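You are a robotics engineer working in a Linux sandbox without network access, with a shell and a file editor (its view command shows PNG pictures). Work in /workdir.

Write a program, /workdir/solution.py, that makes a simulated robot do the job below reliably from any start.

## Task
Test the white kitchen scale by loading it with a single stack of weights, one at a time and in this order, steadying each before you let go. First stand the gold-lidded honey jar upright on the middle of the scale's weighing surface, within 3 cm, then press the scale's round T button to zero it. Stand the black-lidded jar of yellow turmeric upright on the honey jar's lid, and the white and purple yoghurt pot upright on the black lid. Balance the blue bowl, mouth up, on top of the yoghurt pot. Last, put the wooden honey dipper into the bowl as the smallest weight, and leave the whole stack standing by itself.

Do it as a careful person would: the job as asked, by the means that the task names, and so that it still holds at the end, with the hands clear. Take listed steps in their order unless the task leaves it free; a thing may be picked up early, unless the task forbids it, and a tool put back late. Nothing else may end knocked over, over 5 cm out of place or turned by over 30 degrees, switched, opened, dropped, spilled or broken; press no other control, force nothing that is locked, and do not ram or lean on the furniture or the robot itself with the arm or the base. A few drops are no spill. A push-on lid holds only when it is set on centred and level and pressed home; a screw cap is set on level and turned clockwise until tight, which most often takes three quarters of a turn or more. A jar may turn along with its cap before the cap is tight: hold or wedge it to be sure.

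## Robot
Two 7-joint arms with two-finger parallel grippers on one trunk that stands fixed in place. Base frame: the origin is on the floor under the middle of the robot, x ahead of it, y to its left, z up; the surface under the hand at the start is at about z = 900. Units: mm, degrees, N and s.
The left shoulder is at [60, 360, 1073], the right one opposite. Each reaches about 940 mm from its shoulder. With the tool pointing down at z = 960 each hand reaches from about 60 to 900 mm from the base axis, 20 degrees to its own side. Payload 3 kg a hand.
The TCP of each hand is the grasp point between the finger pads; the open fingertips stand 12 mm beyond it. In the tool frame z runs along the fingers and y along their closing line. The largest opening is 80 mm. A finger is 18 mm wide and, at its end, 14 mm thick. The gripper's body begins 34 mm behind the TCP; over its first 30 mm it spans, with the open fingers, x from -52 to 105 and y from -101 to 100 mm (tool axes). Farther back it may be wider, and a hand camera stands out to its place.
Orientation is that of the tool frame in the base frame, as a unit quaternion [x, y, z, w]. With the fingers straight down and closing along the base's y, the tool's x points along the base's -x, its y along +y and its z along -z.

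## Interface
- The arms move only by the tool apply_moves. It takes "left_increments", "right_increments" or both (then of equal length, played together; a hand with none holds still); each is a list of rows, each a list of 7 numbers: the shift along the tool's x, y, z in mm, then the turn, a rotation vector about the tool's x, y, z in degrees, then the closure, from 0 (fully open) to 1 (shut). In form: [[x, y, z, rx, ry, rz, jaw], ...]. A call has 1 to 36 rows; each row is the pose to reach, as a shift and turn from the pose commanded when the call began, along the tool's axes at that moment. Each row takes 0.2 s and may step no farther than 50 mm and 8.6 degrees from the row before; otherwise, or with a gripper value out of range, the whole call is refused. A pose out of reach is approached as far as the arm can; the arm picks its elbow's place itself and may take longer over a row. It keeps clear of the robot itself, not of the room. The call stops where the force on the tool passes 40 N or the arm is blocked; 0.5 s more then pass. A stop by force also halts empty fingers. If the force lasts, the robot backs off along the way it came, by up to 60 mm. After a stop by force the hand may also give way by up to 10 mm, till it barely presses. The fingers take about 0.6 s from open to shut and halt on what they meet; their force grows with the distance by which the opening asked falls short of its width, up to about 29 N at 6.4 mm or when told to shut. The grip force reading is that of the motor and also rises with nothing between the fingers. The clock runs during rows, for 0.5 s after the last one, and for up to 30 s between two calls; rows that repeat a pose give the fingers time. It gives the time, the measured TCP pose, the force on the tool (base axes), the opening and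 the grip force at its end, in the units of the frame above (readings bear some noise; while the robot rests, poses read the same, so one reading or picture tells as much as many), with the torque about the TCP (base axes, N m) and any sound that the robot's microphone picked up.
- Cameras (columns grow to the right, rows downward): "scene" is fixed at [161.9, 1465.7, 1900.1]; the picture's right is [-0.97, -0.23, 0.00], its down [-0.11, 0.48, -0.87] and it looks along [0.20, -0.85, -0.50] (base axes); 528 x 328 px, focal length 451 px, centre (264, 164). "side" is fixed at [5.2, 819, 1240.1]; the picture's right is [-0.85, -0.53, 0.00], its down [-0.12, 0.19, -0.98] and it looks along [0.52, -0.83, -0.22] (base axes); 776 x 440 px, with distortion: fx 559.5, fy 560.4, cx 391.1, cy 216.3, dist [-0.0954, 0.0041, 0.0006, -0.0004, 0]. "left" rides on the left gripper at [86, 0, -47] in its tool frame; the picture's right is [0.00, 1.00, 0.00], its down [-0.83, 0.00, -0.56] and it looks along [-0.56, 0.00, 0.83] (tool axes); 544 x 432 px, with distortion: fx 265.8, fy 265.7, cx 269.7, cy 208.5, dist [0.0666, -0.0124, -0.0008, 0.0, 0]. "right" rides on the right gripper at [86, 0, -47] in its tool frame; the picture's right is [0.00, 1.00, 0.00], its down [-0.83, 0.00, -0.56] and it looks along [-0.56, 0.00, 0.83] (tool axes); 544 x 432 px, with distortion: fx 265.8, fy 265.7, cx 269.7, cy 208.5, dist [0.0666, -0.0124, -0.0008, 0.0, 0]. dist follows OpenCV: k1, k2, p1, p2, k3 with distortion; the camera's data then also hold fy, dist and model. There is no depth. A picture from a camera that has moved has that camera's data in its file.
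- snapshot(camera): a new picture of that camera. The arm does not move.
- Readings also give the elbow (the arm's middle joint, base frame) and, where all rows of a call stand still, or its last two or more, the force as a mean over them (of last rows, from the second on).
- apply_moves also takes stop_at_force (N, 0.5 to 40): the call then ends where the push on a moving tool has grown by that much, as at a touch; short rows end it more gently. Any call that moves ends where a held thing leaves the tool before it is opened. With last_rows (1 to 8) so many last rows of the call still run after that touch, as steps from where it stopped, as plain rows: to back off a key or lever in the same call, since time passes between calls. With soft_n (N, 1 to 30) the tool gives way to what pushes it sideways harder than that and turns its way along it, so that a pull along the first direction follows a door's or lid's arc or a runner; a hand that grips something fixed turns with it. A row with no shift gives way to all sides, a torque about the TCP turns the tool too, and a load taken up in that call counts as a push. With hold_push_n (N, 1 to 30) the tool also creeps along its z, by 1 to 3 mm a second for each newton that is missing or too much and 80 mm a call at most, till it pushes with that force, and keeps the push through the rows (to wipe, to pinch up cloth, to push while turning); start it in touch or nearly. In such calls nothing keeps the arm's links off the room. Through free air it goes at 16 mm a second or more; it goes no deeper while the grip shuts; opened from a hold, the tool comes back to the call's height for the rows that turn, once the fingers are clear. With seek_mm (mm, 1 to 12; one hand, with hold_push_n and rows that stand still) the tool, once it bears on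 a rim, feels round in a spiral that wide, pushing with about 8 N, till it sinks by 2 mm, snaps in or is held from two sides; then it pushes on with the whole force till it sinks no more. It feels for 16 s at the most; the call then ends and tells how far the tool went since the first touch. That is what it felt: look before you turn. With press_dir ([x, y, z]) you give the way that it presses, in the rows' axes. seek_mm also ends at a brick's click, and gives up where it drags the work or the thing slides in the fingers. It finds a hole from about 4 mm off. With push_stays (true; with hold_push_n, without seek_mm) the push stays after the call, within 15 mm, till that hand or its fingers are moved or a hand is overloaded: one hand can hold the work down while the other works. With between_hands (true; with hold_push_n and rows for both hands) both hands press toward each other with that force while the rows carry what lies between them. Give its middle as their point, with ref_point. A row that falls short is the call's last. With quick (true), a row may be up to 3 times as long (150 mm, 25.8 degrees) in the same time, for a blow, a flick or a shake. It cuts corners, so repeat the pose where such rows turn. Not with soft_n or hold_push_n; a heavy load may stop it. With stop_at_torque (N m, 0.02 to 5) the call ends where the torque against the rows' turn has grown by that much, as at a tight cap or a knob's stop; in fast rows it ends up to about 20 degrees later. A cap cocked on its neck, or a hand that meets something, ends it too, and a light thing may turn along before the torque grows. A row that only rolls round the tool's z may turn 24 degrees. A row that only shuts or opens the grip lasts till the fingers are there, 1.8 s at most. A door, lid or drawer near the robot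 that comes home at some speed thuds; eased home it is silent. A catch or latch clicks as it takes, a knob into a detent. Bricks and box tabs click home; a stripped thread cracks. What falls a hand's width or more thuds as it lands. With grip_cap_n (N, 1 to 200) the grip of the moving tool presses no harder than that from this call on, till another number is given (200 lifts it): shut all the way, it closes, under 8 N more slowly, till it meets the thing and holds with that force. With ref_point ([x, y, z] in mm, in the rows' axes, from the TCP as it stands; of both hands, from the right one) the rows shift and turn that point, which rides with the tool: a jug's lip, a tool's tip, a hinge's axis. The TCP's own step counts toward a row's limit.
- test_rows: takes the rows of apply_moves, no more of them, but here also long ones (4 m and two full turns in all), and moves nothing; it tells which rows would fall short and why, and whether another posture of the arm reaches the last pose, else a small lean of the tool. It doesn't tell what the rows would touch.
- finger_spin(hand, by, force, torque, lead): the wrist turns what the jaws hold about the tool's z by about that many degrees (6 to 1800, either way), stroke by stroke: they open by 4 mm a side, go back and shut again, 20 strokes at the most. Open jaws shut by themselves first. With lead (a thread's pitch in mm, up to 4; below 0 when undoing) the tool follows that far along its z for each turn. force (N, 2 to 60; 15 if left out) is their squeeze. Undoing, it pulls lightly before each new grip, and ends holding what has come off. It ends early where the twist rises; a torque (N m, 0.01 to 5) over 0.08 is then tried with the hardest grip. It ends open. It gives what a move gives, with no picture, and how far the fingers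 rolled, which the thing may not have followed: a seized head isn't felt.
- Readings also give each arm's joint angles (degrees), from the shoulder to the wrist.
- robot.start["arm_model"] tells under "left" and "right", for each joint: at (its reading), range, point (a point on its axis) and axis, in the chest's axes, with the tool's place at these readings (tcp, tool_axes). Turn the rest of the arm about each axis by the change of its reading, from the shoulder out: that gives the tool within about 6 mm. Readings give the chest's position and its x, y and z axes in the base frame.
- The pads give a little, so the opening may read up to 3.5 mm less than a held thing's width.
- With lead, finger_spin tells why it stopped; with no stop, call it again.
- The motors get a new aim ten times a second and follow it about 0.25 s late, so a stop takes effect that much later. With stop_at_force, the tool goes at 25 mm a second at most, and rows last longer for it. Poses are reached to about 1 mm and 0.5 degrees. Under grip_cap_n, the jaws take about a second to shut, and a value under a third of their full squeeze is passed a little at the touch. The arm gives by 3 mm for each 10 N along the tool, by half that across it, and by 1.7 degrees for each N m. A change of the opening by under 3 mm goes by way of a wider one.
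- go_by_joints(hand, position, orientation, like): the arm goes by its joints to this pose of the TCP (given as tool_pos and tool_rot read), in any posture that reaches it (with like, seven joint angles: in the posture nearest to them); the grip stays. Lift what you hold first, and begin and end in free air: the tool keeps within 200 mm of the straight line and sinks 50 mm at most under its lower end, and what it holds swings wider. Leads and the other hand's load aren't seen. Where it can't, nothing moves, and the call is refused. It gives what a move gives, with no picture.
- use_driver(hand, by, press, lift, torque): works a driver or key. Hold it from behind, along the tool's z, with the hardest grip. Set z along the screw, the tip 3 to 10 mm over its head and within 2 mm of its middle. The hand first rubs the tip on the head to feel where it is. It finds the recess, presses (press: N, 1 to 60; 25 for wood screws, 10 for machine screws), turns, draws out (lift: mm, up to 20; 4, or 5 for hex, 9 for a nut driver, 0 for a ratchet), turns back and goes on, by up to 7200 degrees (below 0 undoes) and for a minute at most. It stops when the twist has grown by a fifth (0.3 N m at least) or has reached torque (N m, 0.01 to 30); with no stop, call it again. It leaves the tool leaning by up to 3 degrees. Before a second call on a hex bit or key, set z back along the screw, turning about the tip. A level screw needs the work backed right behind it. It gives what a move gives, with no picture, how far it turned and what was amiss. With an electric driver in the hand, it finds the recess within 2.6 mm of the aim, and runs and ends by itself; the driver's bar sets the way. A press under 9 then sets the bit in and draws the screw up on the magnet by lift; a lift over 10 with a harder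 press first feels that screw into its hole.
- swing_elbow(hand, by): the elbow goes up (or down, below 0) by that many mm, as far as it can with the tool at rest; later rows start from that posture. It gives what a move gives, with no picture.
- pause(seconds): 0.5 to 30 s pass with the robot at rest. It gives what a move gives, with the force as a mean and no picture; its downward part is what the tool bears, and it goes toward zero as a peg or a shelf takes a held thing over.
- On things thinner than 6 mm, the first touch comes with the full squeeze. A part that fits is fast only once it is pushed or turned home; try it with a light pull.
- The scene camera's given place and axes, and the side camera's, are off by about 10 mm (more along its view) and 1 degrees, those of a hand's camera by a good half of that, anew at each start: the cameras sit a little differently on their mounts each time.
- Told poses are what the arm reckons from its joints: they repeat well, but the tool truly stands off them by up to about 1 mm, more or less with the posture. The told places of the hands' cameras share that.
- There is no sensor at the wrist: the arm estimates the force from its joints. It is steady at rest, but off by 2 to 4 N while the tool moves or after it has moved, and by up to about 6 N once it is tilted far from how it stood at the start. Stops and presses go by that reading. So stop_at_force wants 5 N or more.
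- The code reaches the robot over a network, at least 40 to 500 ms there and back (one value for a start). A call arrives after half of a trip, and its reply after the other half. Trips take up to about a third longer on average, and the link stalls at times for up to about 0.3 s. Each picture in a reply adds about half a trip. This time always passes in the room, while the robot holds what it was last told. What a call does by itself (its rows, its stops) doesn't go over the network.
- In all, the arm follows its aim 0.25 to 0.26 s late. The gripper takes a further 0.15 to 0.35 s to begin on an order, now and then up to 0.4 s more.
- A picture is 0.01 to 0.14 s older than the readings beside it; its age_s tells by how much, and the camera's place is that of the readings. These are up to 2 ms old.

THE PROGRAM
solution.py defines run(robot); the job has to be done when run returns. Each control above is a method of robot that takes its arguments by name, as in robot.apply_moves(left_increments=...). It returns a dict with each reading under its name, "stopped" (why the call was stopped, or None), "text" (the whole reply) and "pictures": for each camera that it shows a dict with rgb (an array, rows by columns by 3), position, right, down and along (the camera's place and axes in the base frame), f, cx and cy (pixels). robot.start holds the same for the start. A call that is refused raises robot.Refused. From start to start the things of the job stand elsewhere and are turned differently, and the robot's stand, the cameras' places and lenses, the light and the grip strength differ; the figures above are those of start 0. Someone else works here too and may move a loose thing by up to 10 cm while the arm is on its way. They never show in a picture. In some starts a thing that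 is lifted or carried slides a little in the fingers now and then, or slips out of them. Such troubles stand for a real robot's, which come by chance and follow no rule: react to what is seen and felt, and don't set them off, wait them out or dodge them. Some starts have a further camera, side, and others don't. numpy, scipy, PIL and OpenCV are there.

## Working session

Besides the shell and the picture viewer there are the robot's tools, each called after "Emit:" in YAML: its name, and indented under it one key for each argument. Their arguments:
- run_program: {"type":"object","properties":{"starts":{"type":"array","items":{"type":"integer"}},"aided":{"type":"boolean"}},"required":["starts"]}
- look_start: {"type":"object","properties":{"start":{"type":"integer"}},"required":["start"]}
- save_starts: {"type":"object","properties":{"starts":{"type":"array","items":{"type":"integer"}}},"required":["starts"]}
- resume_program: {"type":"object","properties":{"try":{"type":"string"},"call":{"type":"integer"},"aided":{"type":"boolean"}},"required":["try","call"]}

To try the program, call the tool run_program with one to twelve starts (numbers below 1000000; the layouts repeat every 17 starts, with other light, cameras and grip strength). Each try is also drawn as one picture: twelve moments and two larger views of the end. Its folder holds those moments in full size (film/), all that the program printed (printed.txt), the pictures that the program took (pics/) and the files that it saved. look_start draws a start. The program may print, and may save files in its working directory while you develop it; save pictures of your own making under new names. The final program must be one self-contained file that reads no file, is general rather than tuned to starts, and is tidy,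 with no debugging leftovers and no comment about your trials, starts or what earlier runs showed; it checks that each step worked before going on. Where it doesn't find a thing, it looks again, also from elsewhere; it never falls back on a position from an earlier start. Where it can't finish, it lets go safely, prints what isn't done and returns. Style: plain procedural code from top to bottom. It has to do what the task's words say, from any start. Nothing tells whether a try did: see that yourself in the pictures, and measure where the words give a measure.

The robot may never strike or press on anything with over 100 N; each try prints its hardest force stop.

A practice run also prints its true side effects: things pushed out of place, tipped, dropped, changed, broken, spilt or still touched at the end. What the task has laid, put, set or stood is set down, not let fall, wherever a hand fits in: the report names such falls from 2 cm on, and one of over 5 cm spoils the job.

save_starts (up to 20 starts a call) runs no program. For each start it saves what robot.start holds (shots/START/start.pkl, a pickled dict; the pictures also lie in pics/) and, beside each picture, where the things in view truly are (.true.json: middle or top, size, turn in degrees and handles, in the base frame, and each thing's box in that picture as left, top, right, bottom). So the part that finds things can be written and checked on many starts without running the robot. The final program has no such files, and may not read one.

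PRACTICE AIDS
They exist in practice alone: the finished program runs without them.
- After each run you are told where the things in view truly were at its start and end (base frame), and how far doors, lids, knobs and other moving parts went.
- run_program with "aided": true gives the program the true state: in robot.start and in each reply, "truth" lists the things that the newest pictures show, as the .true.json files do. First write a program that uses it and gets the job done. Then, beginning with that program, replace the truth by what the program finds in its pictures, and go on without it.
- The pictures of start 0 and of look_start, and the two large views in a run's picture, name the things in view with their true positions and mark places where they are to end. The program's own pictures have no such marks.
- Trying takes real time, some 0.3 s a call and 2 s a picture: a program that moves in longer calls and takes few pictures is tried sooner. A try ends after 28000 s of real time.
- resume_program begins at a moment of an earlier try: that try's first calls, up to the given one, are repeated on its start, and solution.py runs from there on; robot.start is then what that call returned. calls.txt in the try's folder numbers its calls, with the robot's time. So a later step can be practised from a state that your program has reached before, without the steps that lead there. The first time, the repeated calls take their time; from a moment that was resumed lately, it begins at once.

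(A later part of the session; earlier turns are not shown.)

Emit:
run_program:
  starts: [306,307,308,309,310,311,312,313,314]

```text
start 306: the program ran to its end; ended at 331 s after 167 calls; force stops 1, the hardest at 40 N; side effects: none; picture: runs/032_start306/film.png
truly, at the start (base frame, mm): honey jar middle [367.0, -266.0, 948.0], turned 114.0 degrees; kitchen scale pan top [438.0, 0.0, 918.0], turned -90.0 degrees; kitchen scale tare button middle [334.0, -55.0, 919.0], slid to -0.0 (shut 0.0, open 2.0); turmeric jar middle [578.0, 158.0, 943.0], turned -170.0 degrees; lid middle [367.0, -266.0, 992.0], turned 114.0 degrees; yoghurt pot middle [336.0, 325.0, 934.0], turned -123.0 degrees; black jar lid middle [578.0, 158.0, 982.0], turned -170.0 degrees; cereal bowl middle [500.0, -233.0, 934.0], turned -90.0 degrees; honey dipper middle [777.0, -148.0, 908.0], turned -132.0 degrees; kitchen scale middle [420.0, 0.0, 909.0], turned -90.0 degrees; cooktop plus key middle [528.0, 426.0, 958.0], slid to -0.0 (shut 0.0, open 2.0); tea strainer middle [515.0, -500.0, 924.0], turned 82.0 degrees; wooden spoon middle [630.0, 315.0, 908.0], turned 2.0 degrees; cooktop minus key middle [528.0, 477.0, 958.0], slid to -0.0 (shut 0.0, open 2.0); dried flower middle [694.0, 104.0, 921.0], turned -90.0 degrees
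truly, at the end (base frame, mm): honey jar middle [438.0, 1.0, 966.0], turned 114.0 degrees; kitchen scale pan top [438.0, 0.0, 918.0], turned -90.0 degrees; kitchen scale tare button middle [334.0, -55.0, 919.0], slid to -0.0 (shut 0.0, open 2.0); turmeric jar middle [438.0, 1.0, 1060.0], turned -170.0 degrees; lid middle [438.0, 1.0, 1010.0], turned 114.0 degrees; yoghurt pot middle [435.0, 2.0, 1141.0], turned -113.0 degrees; black jar lid middle [438.0, 1.0, 1099.0], turned -170.0 degrees; cereal bowl middle [435.0, 4.0, 1208.0], turned -88.0 degrees; honey dipper middle [437.0, 7.0, 1205.0], turned -135.0 degrees; cooktop plus key middle [528.0, 426.0, 958.0], slid to -0.0 (shut 0.0, open 2.0); cooktop minus key middle [528.0, 477.0, 958.0], slid to -0.0 (shut 0.0, open 2.0); tea strainer middle [515.0, -500.0, 924.0], turned 82.0 degrees; cooktop power key middle [528.0, 611.0, 958.0], slid to -0.0 (shut 0.0, open 2.0)
truly, parts that move: kitchen scale tare button slides from 0 (shut) to 2 (open) mm: -0 at the start, -0 to 0.6 on the way, -0 at the end; cooktop plus key slides from 0 (shut) to 2 (open) mm: -0 at the start, -0 to -0 on the way, -0 at the end; cooktop minus key slides from 0 (shut) to 2 (open) mm: -0 at the start, -0 to -0 on the way, -0 at the end; cooktop power key slides from 0 (shut) to 2 (open) mm: -0 at the start, -0 to -0 on the way, -0 at the end; top drawer unit drawer slides from 0 (shut) to 475 (open) mm: 0 at the start, 0 to 0 on the way, 0 at the end; second drawer unit drawer slides from 0 (shut) to 475 (open) mm: 0 at the start, 0 to 0 on the way, 0 at the end; pan cupboard drawer slides from 0 (shut) to 475 (open) mm: 0 at the start, 0 to 0 on the way, 0 at the end; tea cupboard drawer slides from 0 (shut) to 475 (open) mm: 0 at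 the start, 0 to 0 on the way, 0 at the end
the honey jar stands 1.4 mm off centre
the turmeric jar stands 0.9 mm off centre
the yoghurt pot stands 1.6 mm off centre
the bowl stands 2.8 mm off centre
done: the scale was zeroed and the whole stack stands

start 307: the program ran to its end; ended at 375 s after 186 calls; force stops 0; side effects: none; picture: runs/032_start307/film.png
truly, at the start (base frame, mm): honey jar middle [337.0, -388.0, 948.0], turned 175.0 degrees; kitchen scale pan top [488.0, 50.0, 918.0], turned -90.0 degrees; kitchen scale tare button middle [384.0, -5.0, 919.0], slid to -0.0 (shut 0.0, open 2.0); turmeric jar middle [617.0, 196.0, 943.0], turned -144.0 degrees; lid middle [337.0, -388.0, 992.0], turned 175.0 degrees; yoghurt pot middle [369.0, 286.0, 934.0], turned -123.0 degrees; black jar lid middle [617.0, 196.0, 982.0], turned -144.0 degrees; cereal bowl middle [550.0, -183.0, 934.0], turned -90.0 degrees; honey dipper middle [827.0, -98.0, 908.0], turned -132.0 degrees; cooktop plus key middle [578.0, 476.0, 958.0], slid to -0.0 (shut 0.0, open 2.0); wooden spoon middle [680.0, 365.0, 908.0], turned 2.0 degrees; cooktop minus key middle [578.0, 527.0, 958.0], slid to -0.0 (shut 0.0, open 2.0); dried flower middle [744.0, 154.0, 921.0], turned -90.0 degrees; dried flower middle [794.0, 175.0, 922.0], turned -90.0 degrees; glass mug middle [790.0, 38.0, 969.0], turned -90.0 degrees; steel saucepan middle [730.0, 657.0, 1020.0], turned 106.0 degrees
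truly, at the end (base frame, mm): honey jar middle [489.0, 51.0, 966.0], turned 176.0 degrees; kitchen scale pan top [488.0, 50.0, 918.0], turned -90.0 degrees; kitchen scale tare button middle [384.0, -5.0, 919.0], slid to -0.0 (shut 0.0, open 2.0); turmeric jar middle [488.0, 51.0, 1060.0], turned -144.0 degrees; lid middle [489.0, 51.0, 1010.0], turned 176.0 degrees; yoghurt pot middle [487.0, 50.0, 1141.0], turned -124.0 degrees; black jar lid middle [488.0, 51.0, 1099.0], turned -144.0 degrees; cereal bowl middle [487.0, 53.0, 1208.0], turned -87.0 degrees; honey dipper middle [486.0, 53.0, 1204.0], turned -136.0 degrees; cooktop plus key middle [578.0, 476.0, 958.0], slid to -0.0 (shut 0.0, open 2.0); cooktop minus key middle [578.0, 527.0, 958.0], slid to -0.0 (shut 0.0, open 2.0); tea strainer middle [565.0, -450.0, 924.0], turned 82.0 degrees; teaspoon middle [350.0, -600.0, 907.0], turned -90.0 degrees
truly, parts that move: kitchen scale tare button slides from 0 (shut) to 2 (open) mm: -0 at the start, -0 to 1.6 on the way, -0 at the end; cooktop plus key slides from 0 (shut) to 2 (open) mm: -0 at the start, -0 to -0 on the way, -0 at the end; cooktop minus key slides from 0 (shut) to 2 (open) mm: -0 at the start, -0 to -0 on the way, -0 at the end; top drawer unit drawer slides from 0 (shut) to 475 (open) mm: 0 at the start, 0 to 0 on the way, 0 at the end; tea cupboard drawer slides from 0 (shut) to 475 (open) mm: 0 at the start, 0 to 0 on the way, 0 at the end; second drawer unit drawer slides from 0 (shut) to 475 (open) mm: 0 at the start, 0 to 0 on the way, 0 at the end; cooktop power key slides from 0 (shut) to 2 (open) mm: -0 at the start, -0 to -0 on the way, -0 at the end
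the honey jar stands 1.2 mm off centre
the turmeric jar stands 0.6 mm off centre
the yoghurt pot stands 0.7 mm off centre
the bowl stands 3.7 mm off centre
done: the scale was zeroed and the whole stack stands

start 308: the program ran to its end; ended at 331 s after 194 calls; force stops 0; side effects: none; picture: runs/032_start308/film.png
truly, at the start (base frame, mm): honey jar middle [411.0, -211.0, 948.0], turned 170.0 degrees; kitchen scale pan top [488.0, 50.0, 918.0], turned -90.0 degrees; kitchen scale tare button middle [384.0, -5.0, 919.0], slid to -0.0 (shut 0.0, open 2.0); turmeric jar middle [626.0, 269.0, 943.0], turned -174.0 degrees; lid middle [411.0, -211.0, 992.0], turned 170.0 degrees; yoghurt pot middle [340.0, 385.0, 934.0], turned 117.0 degrees; black jar lid middle [626.0, 269.0, 982.0], turned -174.0 degrees; cereal bowl middle [550.0, -183.0, 934.0], turned -90.0 degrees; honey dipper middle [827.0, -98.0, 908.0], turned -132.0 degrees; cooktop plus key middle [578.0, 476.0, 958.0], slid to -0.0 (shut 0.0, open 2.0); wooden spoon middle [680.0, 365.0, 908.0], turned 2.0 degrees; cooktop minus key middle [578.0, 527.0, 958.0], slid to -0.0 (shut 0.0, open 2.0); kitchen scale middle [470.0, 50.0, 909.0], turned -90.0 degrees; tea strainer middle [565.0, -450.0, 924.0], turned 82.0 degrees; dried flower middle [744.0, 154.0, 921.0], turned -90.0 degrees; glass mug middle [790.0, 38.0, 969.0], turned -90.0 degrees
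truly, at the end (base frame, mm): honey jar middle [488.0, 49.0, 966.0], turned 170.0 degrees; kitchen scale pan top [488.0, 50.0, 918.0], turned -90.0 degrees; kitchen scale tare button middle [384.0, -5.0, 919.0], slid to -0.0 (shut 0.0, open 2.0); turmeric jar middle [489.0, 50.0, 1060.0], turned -175.0 degrees; lid middle [488.0, 49.0, 1010.0], turned 170.0 degrees; yoghurt pot middle [489.0, 49.0, 1141.0], turned 117.0 degrees; black jar lid middle [489.0, 50.0, 1099.0], turned -175.0 degrees; cereal bowl middle [489.0, 49.0, 1208.0], turned -86.0 degrees; honey dipper middle [491.0, 50.0, 1205.0], turned -137.0 degrees; cooktop plus key middle [578.0, 476.0, 958.0], slid to -0.0 (shut 0.0, open 2.0); cooktop minus key middle [578.0, 527.0, 958.0], slid to -0.0 (shut 0.0, open 2.0); tea strainer middle [565.0, -450.0, 924.0], turned 82.0 degrees; teaspoon middle [350.0, -600.0, 907.0], turned -90.0 degrees
truly, parts that move: kitchen scale tare button slides from 0 (shut) to 2 (open) mm: -0 at the start, -0 to 1.5 on the way, -0 at the end; cooktop plus key slides from 0 (shut) to 2 (open) mm: -0 at the start, -0 to -0 on the way, -0 at the end; cooktop minus key slides from 0 (shut) to 2 (open) mm: -0 at the start, -0 to -0 on the way, -0 at the end; top drawer unit drawer slides from 0 (shut) to 475 (open) mm: 0 at the start, 0 to 0 on the way, 0 at the end; second drawer unit drawer slides from 0 (shut) to 475 (open) mm: 0 at the start, 0 to 0 on the way, 0 at the end; pan cupboard drawer slides from 0 (shut) to 475 (open) mm: 0 at the start, 0 to 0 on the way, 0 at the end
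the honey jar stands 1.2 mm off centre
the turmeric jar stands 0.1 mm off centre
the yoghurt pot stands 2.9 mm off centre
no grip on the bowl; looking again
the bowl stands 2.8 mm off centre
done: the scale was zeroed and the whole stack stands

start 309: the program ran to its end; ended at 376 s after 222 calls; force stops 0; side effects: none; picture: runs/032_start309/film.png
truly, at the start (base frame, mm): honey jar middle [427.0, -384.0, 948.0], turned 83.0 degrees; kitchen scale pan top [538.0, 0.0, 918.0], turned -90.0 degrees; kitchen scale tare button middle [434.0, -55.0, 919.0], slid to -0.0 (shut 0.0, open 2.0); turmeric jar middle [410.0, 169.0, 943.0], turned 168.0 degrees; lid middle [427.0, -384.0, 992.0], turned 83.0 degrees; yoghurt pot middle [384.0, 411.0, 934.0], turned -31.0 degrees; black jar lid middle [410.0, 169.0, 982.0], turned 168.0 degrees; cereal bowl middle [600.0, -233.0, 934.0], turned -90.0 degrees; honey dipper middle [877.0, -148.0, 908.0], turned -132.0 degrees; cooktop plus key middle [628.0, 426.0, 958.0], slid to -0.0 (shut 0.0, open 2.0); cooktop minus key middle [628.0, 477.0, 958.0], slid to -0.0 (shut 0.0, open 2.0); wooden spoon middle [730.0, 315.0, 908.0], turned 2.0 degrees; kitchen scale middle [520.0, 0.0, 909.0], turned -90.0 degrees; steel saucepan middle [780.0, 607.0, 1020.0], turned 106.0 degrees; tea strainer middle [615.0, -500.0, 924.0], turned 82.0 degrees; induction cooktop middle [765.0, 520.0, 929.0], turned -90.0 degrees
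truly, at the end (base frame, mm): honey jar middle [539.0, -1.0, 966.0], turned 82.0 degrees; kitchen scale pan top [538.0, 0.0, 918.0], turned -90.0 degrees; kitchen scale tare button middle [434.0, -55.0, 919.0], slid to -0.0 (shut 0.0, open 2.0); turmeric jar middle [537.0, -3.0, 1060.0], turned 168.0 degrees; lid middle [539.0, -1.0, 1010.0], turned 82.0 degrees; yoghurt pot middle [539.0, -2.0, 1141.0], turned -31.0 degrees; black jar lid middle [537.0, -3.0, 1099.0], turned 168.0 degrees; cereal bowl middle [536.0, 2.0, 1208.0], turned -89.0 degrees; honey dipper middle [538.0, 4.0, 1205.0], turned -144.0 degrees; cooktop plus key middle [628.0, 426.0, 958.0], slid to -0.0 (shut 0.0, open 2.0)
truly, parts that move: kitchen scale tare button slides from 0 (shut) to 2 (open) mm: -0 at the start, -0 to 1.5 on the way, -0 at the end; cooktop plus key slides from 0 (shut) to 2 (open) mm: -0 at the start, -0 to -0 on the way, -0 at the end; cooktop minus key slides from 0 (shut) to 2 (open) mm: -0 at the start, -0 to -0 on the way, -0 at the end; top drawer unit drawer slides from 0 (shut) to 475 (open) mm: 0 at the start, 0 to 0 on the way, 0 at the end; tea cupboard drawer slides from 0 (shut) to 475 (open) mm: 0 at the start, 0 to 0 on the way, 0 at the end; second drawer unit drawer slides from 0 (shut) to 475 (open) mm: 0 at the start, 0 to 0 on the way, 0 at the end; pan cupboard drawer slides from 0 (shut) to 475 (open) mm: 0 at the start, 0 to 0 on the way, 0 at the end; cooktop power key slides from 0 (shut) to 2 (open) mm: -0 at the start, -0 to -0 on the way, -0 at the end
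the honey jar stands 0.6 mm off centre
the turmeric jar stands 0.8 mm off centre
the yoghurt pot stands 2.0 mm off centre
the bowl stands 2.8 mm off centre
no grip on the dipper; looking again
no grip on the dipper; looking again
no grip on the dipper; looking again
done: the scale was zeroed and the whole stack stands

start 310: the program ran to its end; ended at 295 s after 166 calls; force stops 0; side effects: none; picture: runs/032_start310/film.png
truly, at the start (base frame, mm): honey jar middle [358.0, -303.0, 948.0], turned 46.0 degrees; kitchen scale pan top [438.0, 50.0, 918.0], turned -90.0 degrees; kitchen scale tare button middle [334.0, -5.0, 919.0], slid to -0.0 (shut 0.0, open 2.0); turmeric jar middle [422.0, 375.0, 943.0], turned 151.0 degrees; lid middle [358.0, -303.0, 992.0], turned 46.0 degrees; yoghurt pot middle [301.0, 230.0, 934.0], turned 116.0 degrees; black jar lid middle [422.0, 375.0, 982.0], turned 151.0 degrees; cereal bowl middle [500.0, -183.0, 934.0], turned -90.0 degrees; honey dipper middle [777.0, -98.0, 908.0], turned -132.0 degrees; glass mug middle [648.0, -450.0, 961.0], turned -125.0 degrees; tea strainer middle [515.0, -450.0, 924.0], turned 82.0 degrees; lid middle [870.0, -440.0, 1085.0], turned -100.0 degrees; cooktop plus key middle [528.0, 476.0, 958.0], slid to -0.0 (shut 0.0, open 2.0); wooden spoon middle [630.0, 365.0, 908.0], turned 2.0 degrees; glass mug middle [740.0, 38.0, 969.0], turned -90.0 degrees; dried flower middle [694.0, 154.0, 921.0], turned -90.0 degrees
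truly, at the end (base frame, mm): honey jar middle [438.0, 51.0, 966.0], turned 48.0 degrees; kitchen scale pan top [438.0, 50.0, 918.0], turned -90.0 degrees; kitchen scale tare button middle [334.0, -5.0, 919.0], slid to -0.0 (shut 0.0, open 2.0); turmeric jar middle [438.0, 53.0, 1060.0], turned 151.0 degrees; lid middle [438.0, 51.0, 1010.0], turned 48.0 degrees; yoghurt pot middle [440.0, 54.0, 1141.0], turned 116.0 degrees; black jar lid middle [438.0, 53.0, 1099.0], turned 151.0 degrees; cereal bowl middle [437.0, 55.0, 1208.0], turned -86.0 degrees; honey dipper middle [437.0, 58.0, 1205.0], turned -131.0 degrees; cooktop plus key middle [528.0, 476.0, 958.0], slid to -0.0 (shut 0.0, open 2.0); cooktop minus key middle [528.0, 527.0, 958.0], slid to -0.0 (shut 0.0, open 2.0); tea strainer middle [515.0, -450.0, 924.0], turned 82.0 degrees; teaspoon middle [300.0, -600.0, 907.0], turned -90.0 degrees
truly, parts that move: kitchen scale tare button slides from 0 (shut) to 2 (open) mm: -0 at the start, -0 to 1.5 on the way, -0 at the end; cooktop plus key slides from 0 (shut) to 2 (open) mm: -0 at the start, -0 to -0 on the way, -0 at the end; cooktop minus key slides from 0 (shut) to 2 (open) mm: -0 at the start, -0 to -0 on the way, -0 at the end; top drawer unit drawer slides from 0 (shut) to 475 (open) mm: 0 at the start, 0 to 0 on the way, 0 at the end; tea cupboard drawer slides from 0 (shut) to 475 (open) mm: 0 at the start, 0 to 0 on the way, 0 at the end; second drawer unit drawer slides from 0 (shut) to 475 (open) mm: 0 at the start, 0 to 0 on the way, 0 at the end
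the honey jar stands 2.4 mm off centre
the turmeric jar stands 0.4 mm off centre
the yoghurt pot stands 0.4 mm off centre
the bowl stands 4.2 mm off centre
done: the scale was zeroed and the whole stack stands

start 311: the program ran to its end; ended at 322 s after 183 calls; force stops 0; side effects: none; picture: runs/032_start311/film.png
truly, at the start (base frame, mm): honey jar middle [410.0, -222.0, 948.0], turned -114.0 degrees; kitchen scale pan top [538.0, 0.0, 918.0], turned -90.0 degrees; kitchen scale tare button middle [434.0, -55.0, 919.0], slid to -0.0 (shut 0.0, open 2.0); turmeric jar middle [471.0, 378.0, 943.0], turned 134.0 degrees; lid middle [410.0, -222.0, 992.0], turned -114.0 degrees; yoghurt pot middle [329.0, 402.0, 934.0], turned 9.0 degrees; black jar lid middle [471.0, 378.0, 982.0], turned 134.0 degrees; cereal bowl middle [600.0, -233.0, 934.0], turned -90.0 degrees; honey dipper middle [877.0, -148.0, 908.0], turned -132.0 degrees; cooktop plus key middle [628.0, 426.0, 958.0], slid to -0.0 (shut 0.0, open 2.0); cooktop minus key middle [628.0, 477.0, 958.0], slid to -0.0 (shut 0.0, open 2.0); wooden spoon middle [730.0, 315.0, 908.0], turned 2.0 degrees; kitchen scale middle [520.0, 0.0, 909.0], turned -90.0 degrees; cooktop power key middle [628.0, 611.0, 958.0], slid to -0.0 (shut 0.0, open 2.0); steel saucepan middle [780.0, 607.0, 1020.0], turned 106.0 degrees; induction cooktop middle [765.0, 520.0, 929.0], turned -90.0 degrees
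truly, at the end (base frame, mm): honey jar middle [538.0, 1.0, 966.0], turned -113.0 degrees; kitchen scale pan top [538.0, 0.0, 918.0], turned -90.0 degrees; kitchen scale tare button middle [434.0, -55.0, 919.0], slid to -0.0 (shut 0.0, open 2.0); turmeric jar middle [538.0, 2.0, 1060.0], turned 133.0 degrees; lid middle [538.0, 1.0, 1010.0], turned -113.0 degrees; yoghurt pot middle [538.0, 3.0, 1141.0], turned 9.0 degrees; black jar lid middle [538.0, 2.0, 1099.0], turned 133.0 degrees; cereal bowl middle [537.0, 6.0, 1208.0], turned -88.0 degrees; honey dipper middle [539.0, 8.0, 1205.0], turned -143.0 degrees; cooktop plus key middle [628.0, 426.0, 958.0], slid to -0.0 (shut 0.0, open 2.0); cooktop minus key middle [628.0, 477.0, 958.0], slid to -0.0 (shut 0.0, open 2.0)
truly, parts that move: kitchen scale tare button slides from 0 (shut) to 2 (open) mm: -0 at the start, -0 to 1.5 on the way, -0 at the end; cooktop plus key slides from 0 (shut) to 2 (open) mm: -0 at the start, -0 to -0 on the way, -0 at the end; cooktop minus key slides from 0 (shut) to 2 (open) mm: -0 at the start, -0 to -0 on the way, -0 at the end; cooktop power key slides from 0 (shut) to 2 (open) mm: -0 at the start, -0 to -0 on the way, -0 at the end; top drawer unit drawer slides from 0 (shut) to 475 (open) mm: 0 at the start, 0 to 0 on the way, 0 at the end; second drawer unit drawer slides from 0 (shut) to 475 (open) mm: 0 at the start, 0 to 0 on the way, 0 at the end; pan cupboard drawer slides from 0 (shut) to 475 (open) mm: 0 at the start, 0 to 0 on the way, 0 at the end; tea cupboard drawer slides from 0 (shut) to 475 (open) mm: 0 at the start, 0 to 0 on the way, 0 at the end
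the honey jar stands 1.5 mm off centre
the turmeric jar stands 0.5 mm off centre
the yoghurt pot stands 2.2 mm off centre
the bowl stands 3.3 mm off centre
done: the scale was zeroed and the whole stack stands

start 312: the program ran to its end; ended at 314 s after 167 calls; force stops 0; side effects: none; picture: runs/032_start312/film.png
truly, at the start (base frame, mm): honey jar middle [283.0, -137.0, 948.0], turned -85.0 degrees; kitchen scale pan top [438.0, 0.0, 918.0], turned -90.0 degrees; kitchen scale tare button middle [334.0, -55.0, 919.0], slid to -0.0 (shut 0.0, open 2.0); turmeric jar middle [369.0, 322.0, 943.0], turned 141.0 degrees; lid middle [283.0, -137.0, 992.0], turned -85.0 degrees; yoghurt pot middle [348.0, 194.0, 934.0], turned 40.0 degrees; black jar lid middle [369.0, 322.0, 982.0], turned 141.0 degrees; cereal bowl middle [500.0, -233.0, 934.0], turned -90.0 degrees; honey dipper middle [777.0, -148.0, 908.0], turned -132.0 degrees; cooktop plus key middle [528.0, 426.0, 958.0], slid to -0.0 (shut 0.0, open 2.0); wooden spoon middle [630.0, 315.0, 908.0], turned 2.0 degrees; cooktop minus key middle [528.0, 477.0, 958.0], slid to -0.0 (shut 0.0, open 2.0); kitchen scale middle [420.0, 0.0, 909.0], turned -90.0 degrees; dried flower middle [694.0, 104.0, 921.0], turned -90.0 degrees
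truly, at the end (base frame, mm): honey jar middle [437.0, 1.0, 966.0], turned -84.0 degrees; kitchen scale pan top [438.0, 0.0, 918.0], turned -90.0 degrees; kitchen scale tare button middle [334.0, -55.0, 919.0], slid to -0.0 (shut 0.0, open 2.0); turmeric jar middle [438.0, 2.0, 1060.0], turned 142.0 degrees; lid middle [437.0, 1.0, 1010.0], turned -84.0 degrees; yoghurt pot middle [440.0, 2.0, 1141.0], turned 40.0 degrees; black jar lid middle [438.0, 2.0, 1099.0], turned 142.0 degrees; cereal bowl middle [438.0, 1.0, 1208.0], turned -89.0 degrees; honey dipper middle [439.0, 3.0, 1205.0], turned -134.0 degrees; cooktop plus key middle [528.0, 426.0, 958.0], slid to -0.0 (shut 0.0, open 2.0); cooktop minus key middle [528.0, 477.0, 958.0], slid to -0.0 (shut 0.0, open 2.0); tea strainer middle [515.0, -500.0, 924.0], turned 82.0 degrees
truly, parts that move: kitchen scale tare button slides from 0 (shut) to 2 (open) mm: -0 at the start, -0 to 1.5 on the way, -0 at the end; cooktop plus key slides from 0 (shut) to 2 (open) mm: -0 at the start, -0 to -0 on the way, -0 at the end; cooktop minus key slides from 0 (shut) to 2 (open) mm: -0 at the start, -0 to -0 on the way, -0 at the end; cooktop power key slides from 0 (shut) to 2 (open) mm: -0 at the start, -0 to -0 on the way, -0 at the end; top drawer unit drawer slides from 0 (shut) to 475 (open) mm: 0 at the start, 0 to 0 on the way, 0 at the end; second drawer unit drawer slides from 0 (shut) to 475 (open) mm: 0 at the start, 0 to 0 on the way, 0 at the end; pan cupboard drawer slides from 0 (shut) to 475 (open) mm: 0 at the start, 0 to 0 on the way, 0 at the end; tea cupboard drawer slides from 0 (shut) to 475 (open) mm: 0 at the start, 0 to 0 on the way, 0 at the end
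the honey jar stands 0.9 mm off centre
the turmeric jar stands 0.3 mm off centre
the yoghurt pot stands 2.6 mm off centre
the bowl stands 2.5 mm off centre
done: the scale was zeroed and the whole stack stands

start 313: the program ran to its end; ended at 343 s after 182 calls; force stops 0; side effects: none; picture: runs/032_start313/film.png
truly, at the start (base frame, mm): honey jar middle [333.0, -185.0, 948.0], turned -109.0 degrees; kitchen scale pan top [488.0, 100.0, 918.0], turned -90.0 degrees; kitchen scale tare button middle [384.0, 45.0, 919.0], slid to -0.0 (shut 0.0, open 2.0); turmeric jar middle [427.0, 460.0, 943.0], turned -43.0 degrees; lid middle [333.0, -185.0, 992.0], turned -109.0 degrees; yoghurt pot middle [376.0, 250.0, 934.0], turned 85.0 degrees; black jar lid middle [427.0, 460.0, 982.0], turned -43.0 degrees; cereal bowl middle [550.0, -133.0, 934.0], turned -90.0 degrees; honey dipper middle [827.0, -48.0, 908.0], turned -132.0 degrees; cooktop plus key middle [578.0, 526.0, 958.0], slid to -0.0 (shut 0.0, open 2.0); cooktop minus key middle [578.0, 577.0, 958.0], slid to -0.0 (shut 0.0, open 2.0); kitchen scale middle [470.0, 100.0, 909.0], turned -90.0 degrees; wooden spoon middle [680.0, 415.0, 908.0], turned 2.0 degrees
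truly, at the end (base frame, mm): honey jar middle [489.0, 101.0, 966.0], turned -108.0 degrees; kitchen scale pan top [488.0, 100.0, 918.0], turned -90.0 degrees; kitchen scale tare button middle [384.0, 45.0, 919.0], slid to -0.0 (shut 0.0, open 2.0); turmeric jar middle [488.0, 101.0, 1060.0], turned -43.0 degrees; lid middle [489.0, 101.0, 1010.0], turned -108.0 degrees; yoghurt pot middle [489.0, 102.0, 1141.0], turned 84.0 degrees; black jar lid middle [488.0, 101.0, 1099.0], turned -43.0 degrees; cereal bowl middle [485.0, 102.0, 1208.0], turned -88.0 degrees; honey dipper middle [491.0, 109.0, 1205.0], turned -128.0 degrees; teaspoon middle [350.0, -550.0, 907.0], turned -90.0 degrees; cooktop plus key middle [578.0, 526.0, 958.0], slid to -0.0 (shut 0.0, open 2.0); tea strainer middle [565.0, -400.0, 924.0], turned 82.0 degrees; cooktop minus key middle [578.0, 577.0, 958.0], slid to -0.0 (shut 0.0, open 2.0)
truly, parts that move: kitchen scale tare button slides from 0 (shut) to 2 (open) mm: -0 at the start, -0 to 1.5 on the way, -0 at the end; cooktop plus key slides from 0 (shut) to 2 (open) mm: -0 at the start, -0 to -0 on the way, -0 at the end; cooktop minus key slides from 0 (shut) to 2 (open) mm: -0 at the start, -0 to -0 on the way, -0 at the end; top drawer unit drawer slides from 0 (shut) to 475 (open) mm: 0 at the start, 0 to 0 on the way, 0 at the end; tea cupboard drawer slides from 0 (shut) to 475 (open) mm: 0 at the start, 0 to 0 on the way, 0 at the end; second drawer unit drawer slides from 0 (shut) to 475 (open) mm: 0 at the start, 0 to 0 on the way, 0 at the end; cooktop power key slides from 0 (shut) to 2 (open) mm: -0 at the start, -0 to -0 on the way, -0 at the end
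the honey jar stands 0.6 mm off centre
the turmeric jar stands 0.7 mm off centre
the yoghurt pot stands 0.5 mm off centre
the bowl stands 1.7 mm off centre
done: the scale was zeroed and the whole stack stands

start 314: the program ran to its end; ended at 319 s after 183 calls; force stops 0; side effects: none; picture: runs/032_start314/film.png
truly, at the start (base frame, mm): honey jar middle [430.0, -290.0, 948.0], turned 22.0 degrees; kitchen scale pan top [538.0, 0.0, 918.0], turned -90.0 degrees; kitchen scale tare button middle [434.0, -55.0, 919.0], slid to -0.0 (shut 0.0, open 2.0); turmeric jar middle [472.0, 311.0, 943.0], turned -69.0 degrees; lid middle [430.0, -290.0, 992.0], turned 22.0 degrees; yoghurt pot middle [376.0, 416.0, 934.0], turned -178.0 degrees; black jar lid middle [472.0, 311.0, 982.0], turned -69.0 degrees; cereal bowl middle [600.0, -233.0, 934.0], turned -90.0 degrees; honey dipper middle [877.0, -148.0, 908.0], turned -132.0 degrees; cooktop plus key middle [628.0, 426.0, 958.0], slid to -0.0 (shut 0.0, open 2.0); kitchen scale middle [520.0, 0.0, 909.0], turned -90.0 degrees; cooktop minus key middle [628.0, 477.0, 958.0], slid to -0.0 (shut 0.0, open 2.0); tea strainer middle [615.0, -500.0, 924.0], turned 82.0 degrees; wooden spoon middle [730.0, 315.0, 908.0], turned 2.0 degrees
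truly, at the end (base frame, mm): honey jar middle [538.0, 0.0, 966.0], turned 23.0 degrees; kitchen scale pan top [538.0, 0.0, 918.0], turned -90.0 degrees; kitchen scale tare button middle [434.0, -55.0, 919.0], slid to -0.0 (shut 0.0, open 2.0); turmeric jar middle [538.0, -1.0, 1060.0], turned -69.0 degrees; lid middle [538.0, 0.0, 1010.0], turned 23.0 degrees; yoghurt pot middle [537.0, -3.0, 1141.0], turned -178.0 degrees; black jar lid middle [538.0, -1.0, 1099.0], turned -69.0 degrees; cereal bowl middle [537.0, -2.0, 1208.0], turned -89.0 degrees; honey dipper middle [539.0, -1.0, 1205.0], turned -145.0 degrees; cooktop plus key middle [628.0, 426.0, 958.0], slid to -0.0 (shut 0.0, open 2.0); cooktop minus key middle [628.0, 477.0, 958.0], slid to -0.0 (shut 0.0, open 2.0)
truly, parts that move: kitchen scale tare button slides from 0 (shut) to 2 (open) mm: -0 at the start, -0 to 1.4 on the way, -0 at the end; cooktop plus key slides from 0 (shut) to 2 (open) mm: -0 at the start, -0 to -0 on the way, -0 at the end; cooktop minus key slides from 0 (shut) to 2 (open) mm: -0 at the start, -0 to -0 on the way, -0 at the end; top drawer unit drawer slides from 0 (shut) to 475 (open) mm: 0 at the start, 0 to 0 on the way, 0 at the end; second drawer unit drawer slides from 0 (shut) to 475 (open) mm: 0 at the start, 0 to 0 on the way, 0 at the end; pan cupboard drawer slides from 0 (shut) to 475 (open) mm: 0 at the start, 0 to 0 on the way, 0 at the end
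the honey jar stands 0.5 mm off centre
the turmeric jar stands 1.5 mm off centre
the yoghurt pot stands 1.1 mm off centre
the bowl stands 1.2 mm off centre
done: the scale was zeroed and the whole stack stands
```

```bash
cd /workdir; ls runs | tail -15; ls runs/032_306* ; cat runs/032_306*/printed.txt; cat runs/032_306*/calls.txt | head -60; ls runs/032_306*/pics | head -80
```

```text
029_start154
030_start154
031_start149
031_start155
031_start156
031_start157
032_start306
032_start307
032_start308
032_start309
032_start310
032_start311
032_start312
032_start313
032_start314ls: cannot access 'runs/032_306*': No such file or directory
cat: 'runs/032_306*/printed.txt': No such file or directory
cat: 'runs/032_306*/calls.txt': No such file or directory
ls: cannot access 'runs/032_306*/pics': No such file or directory
```

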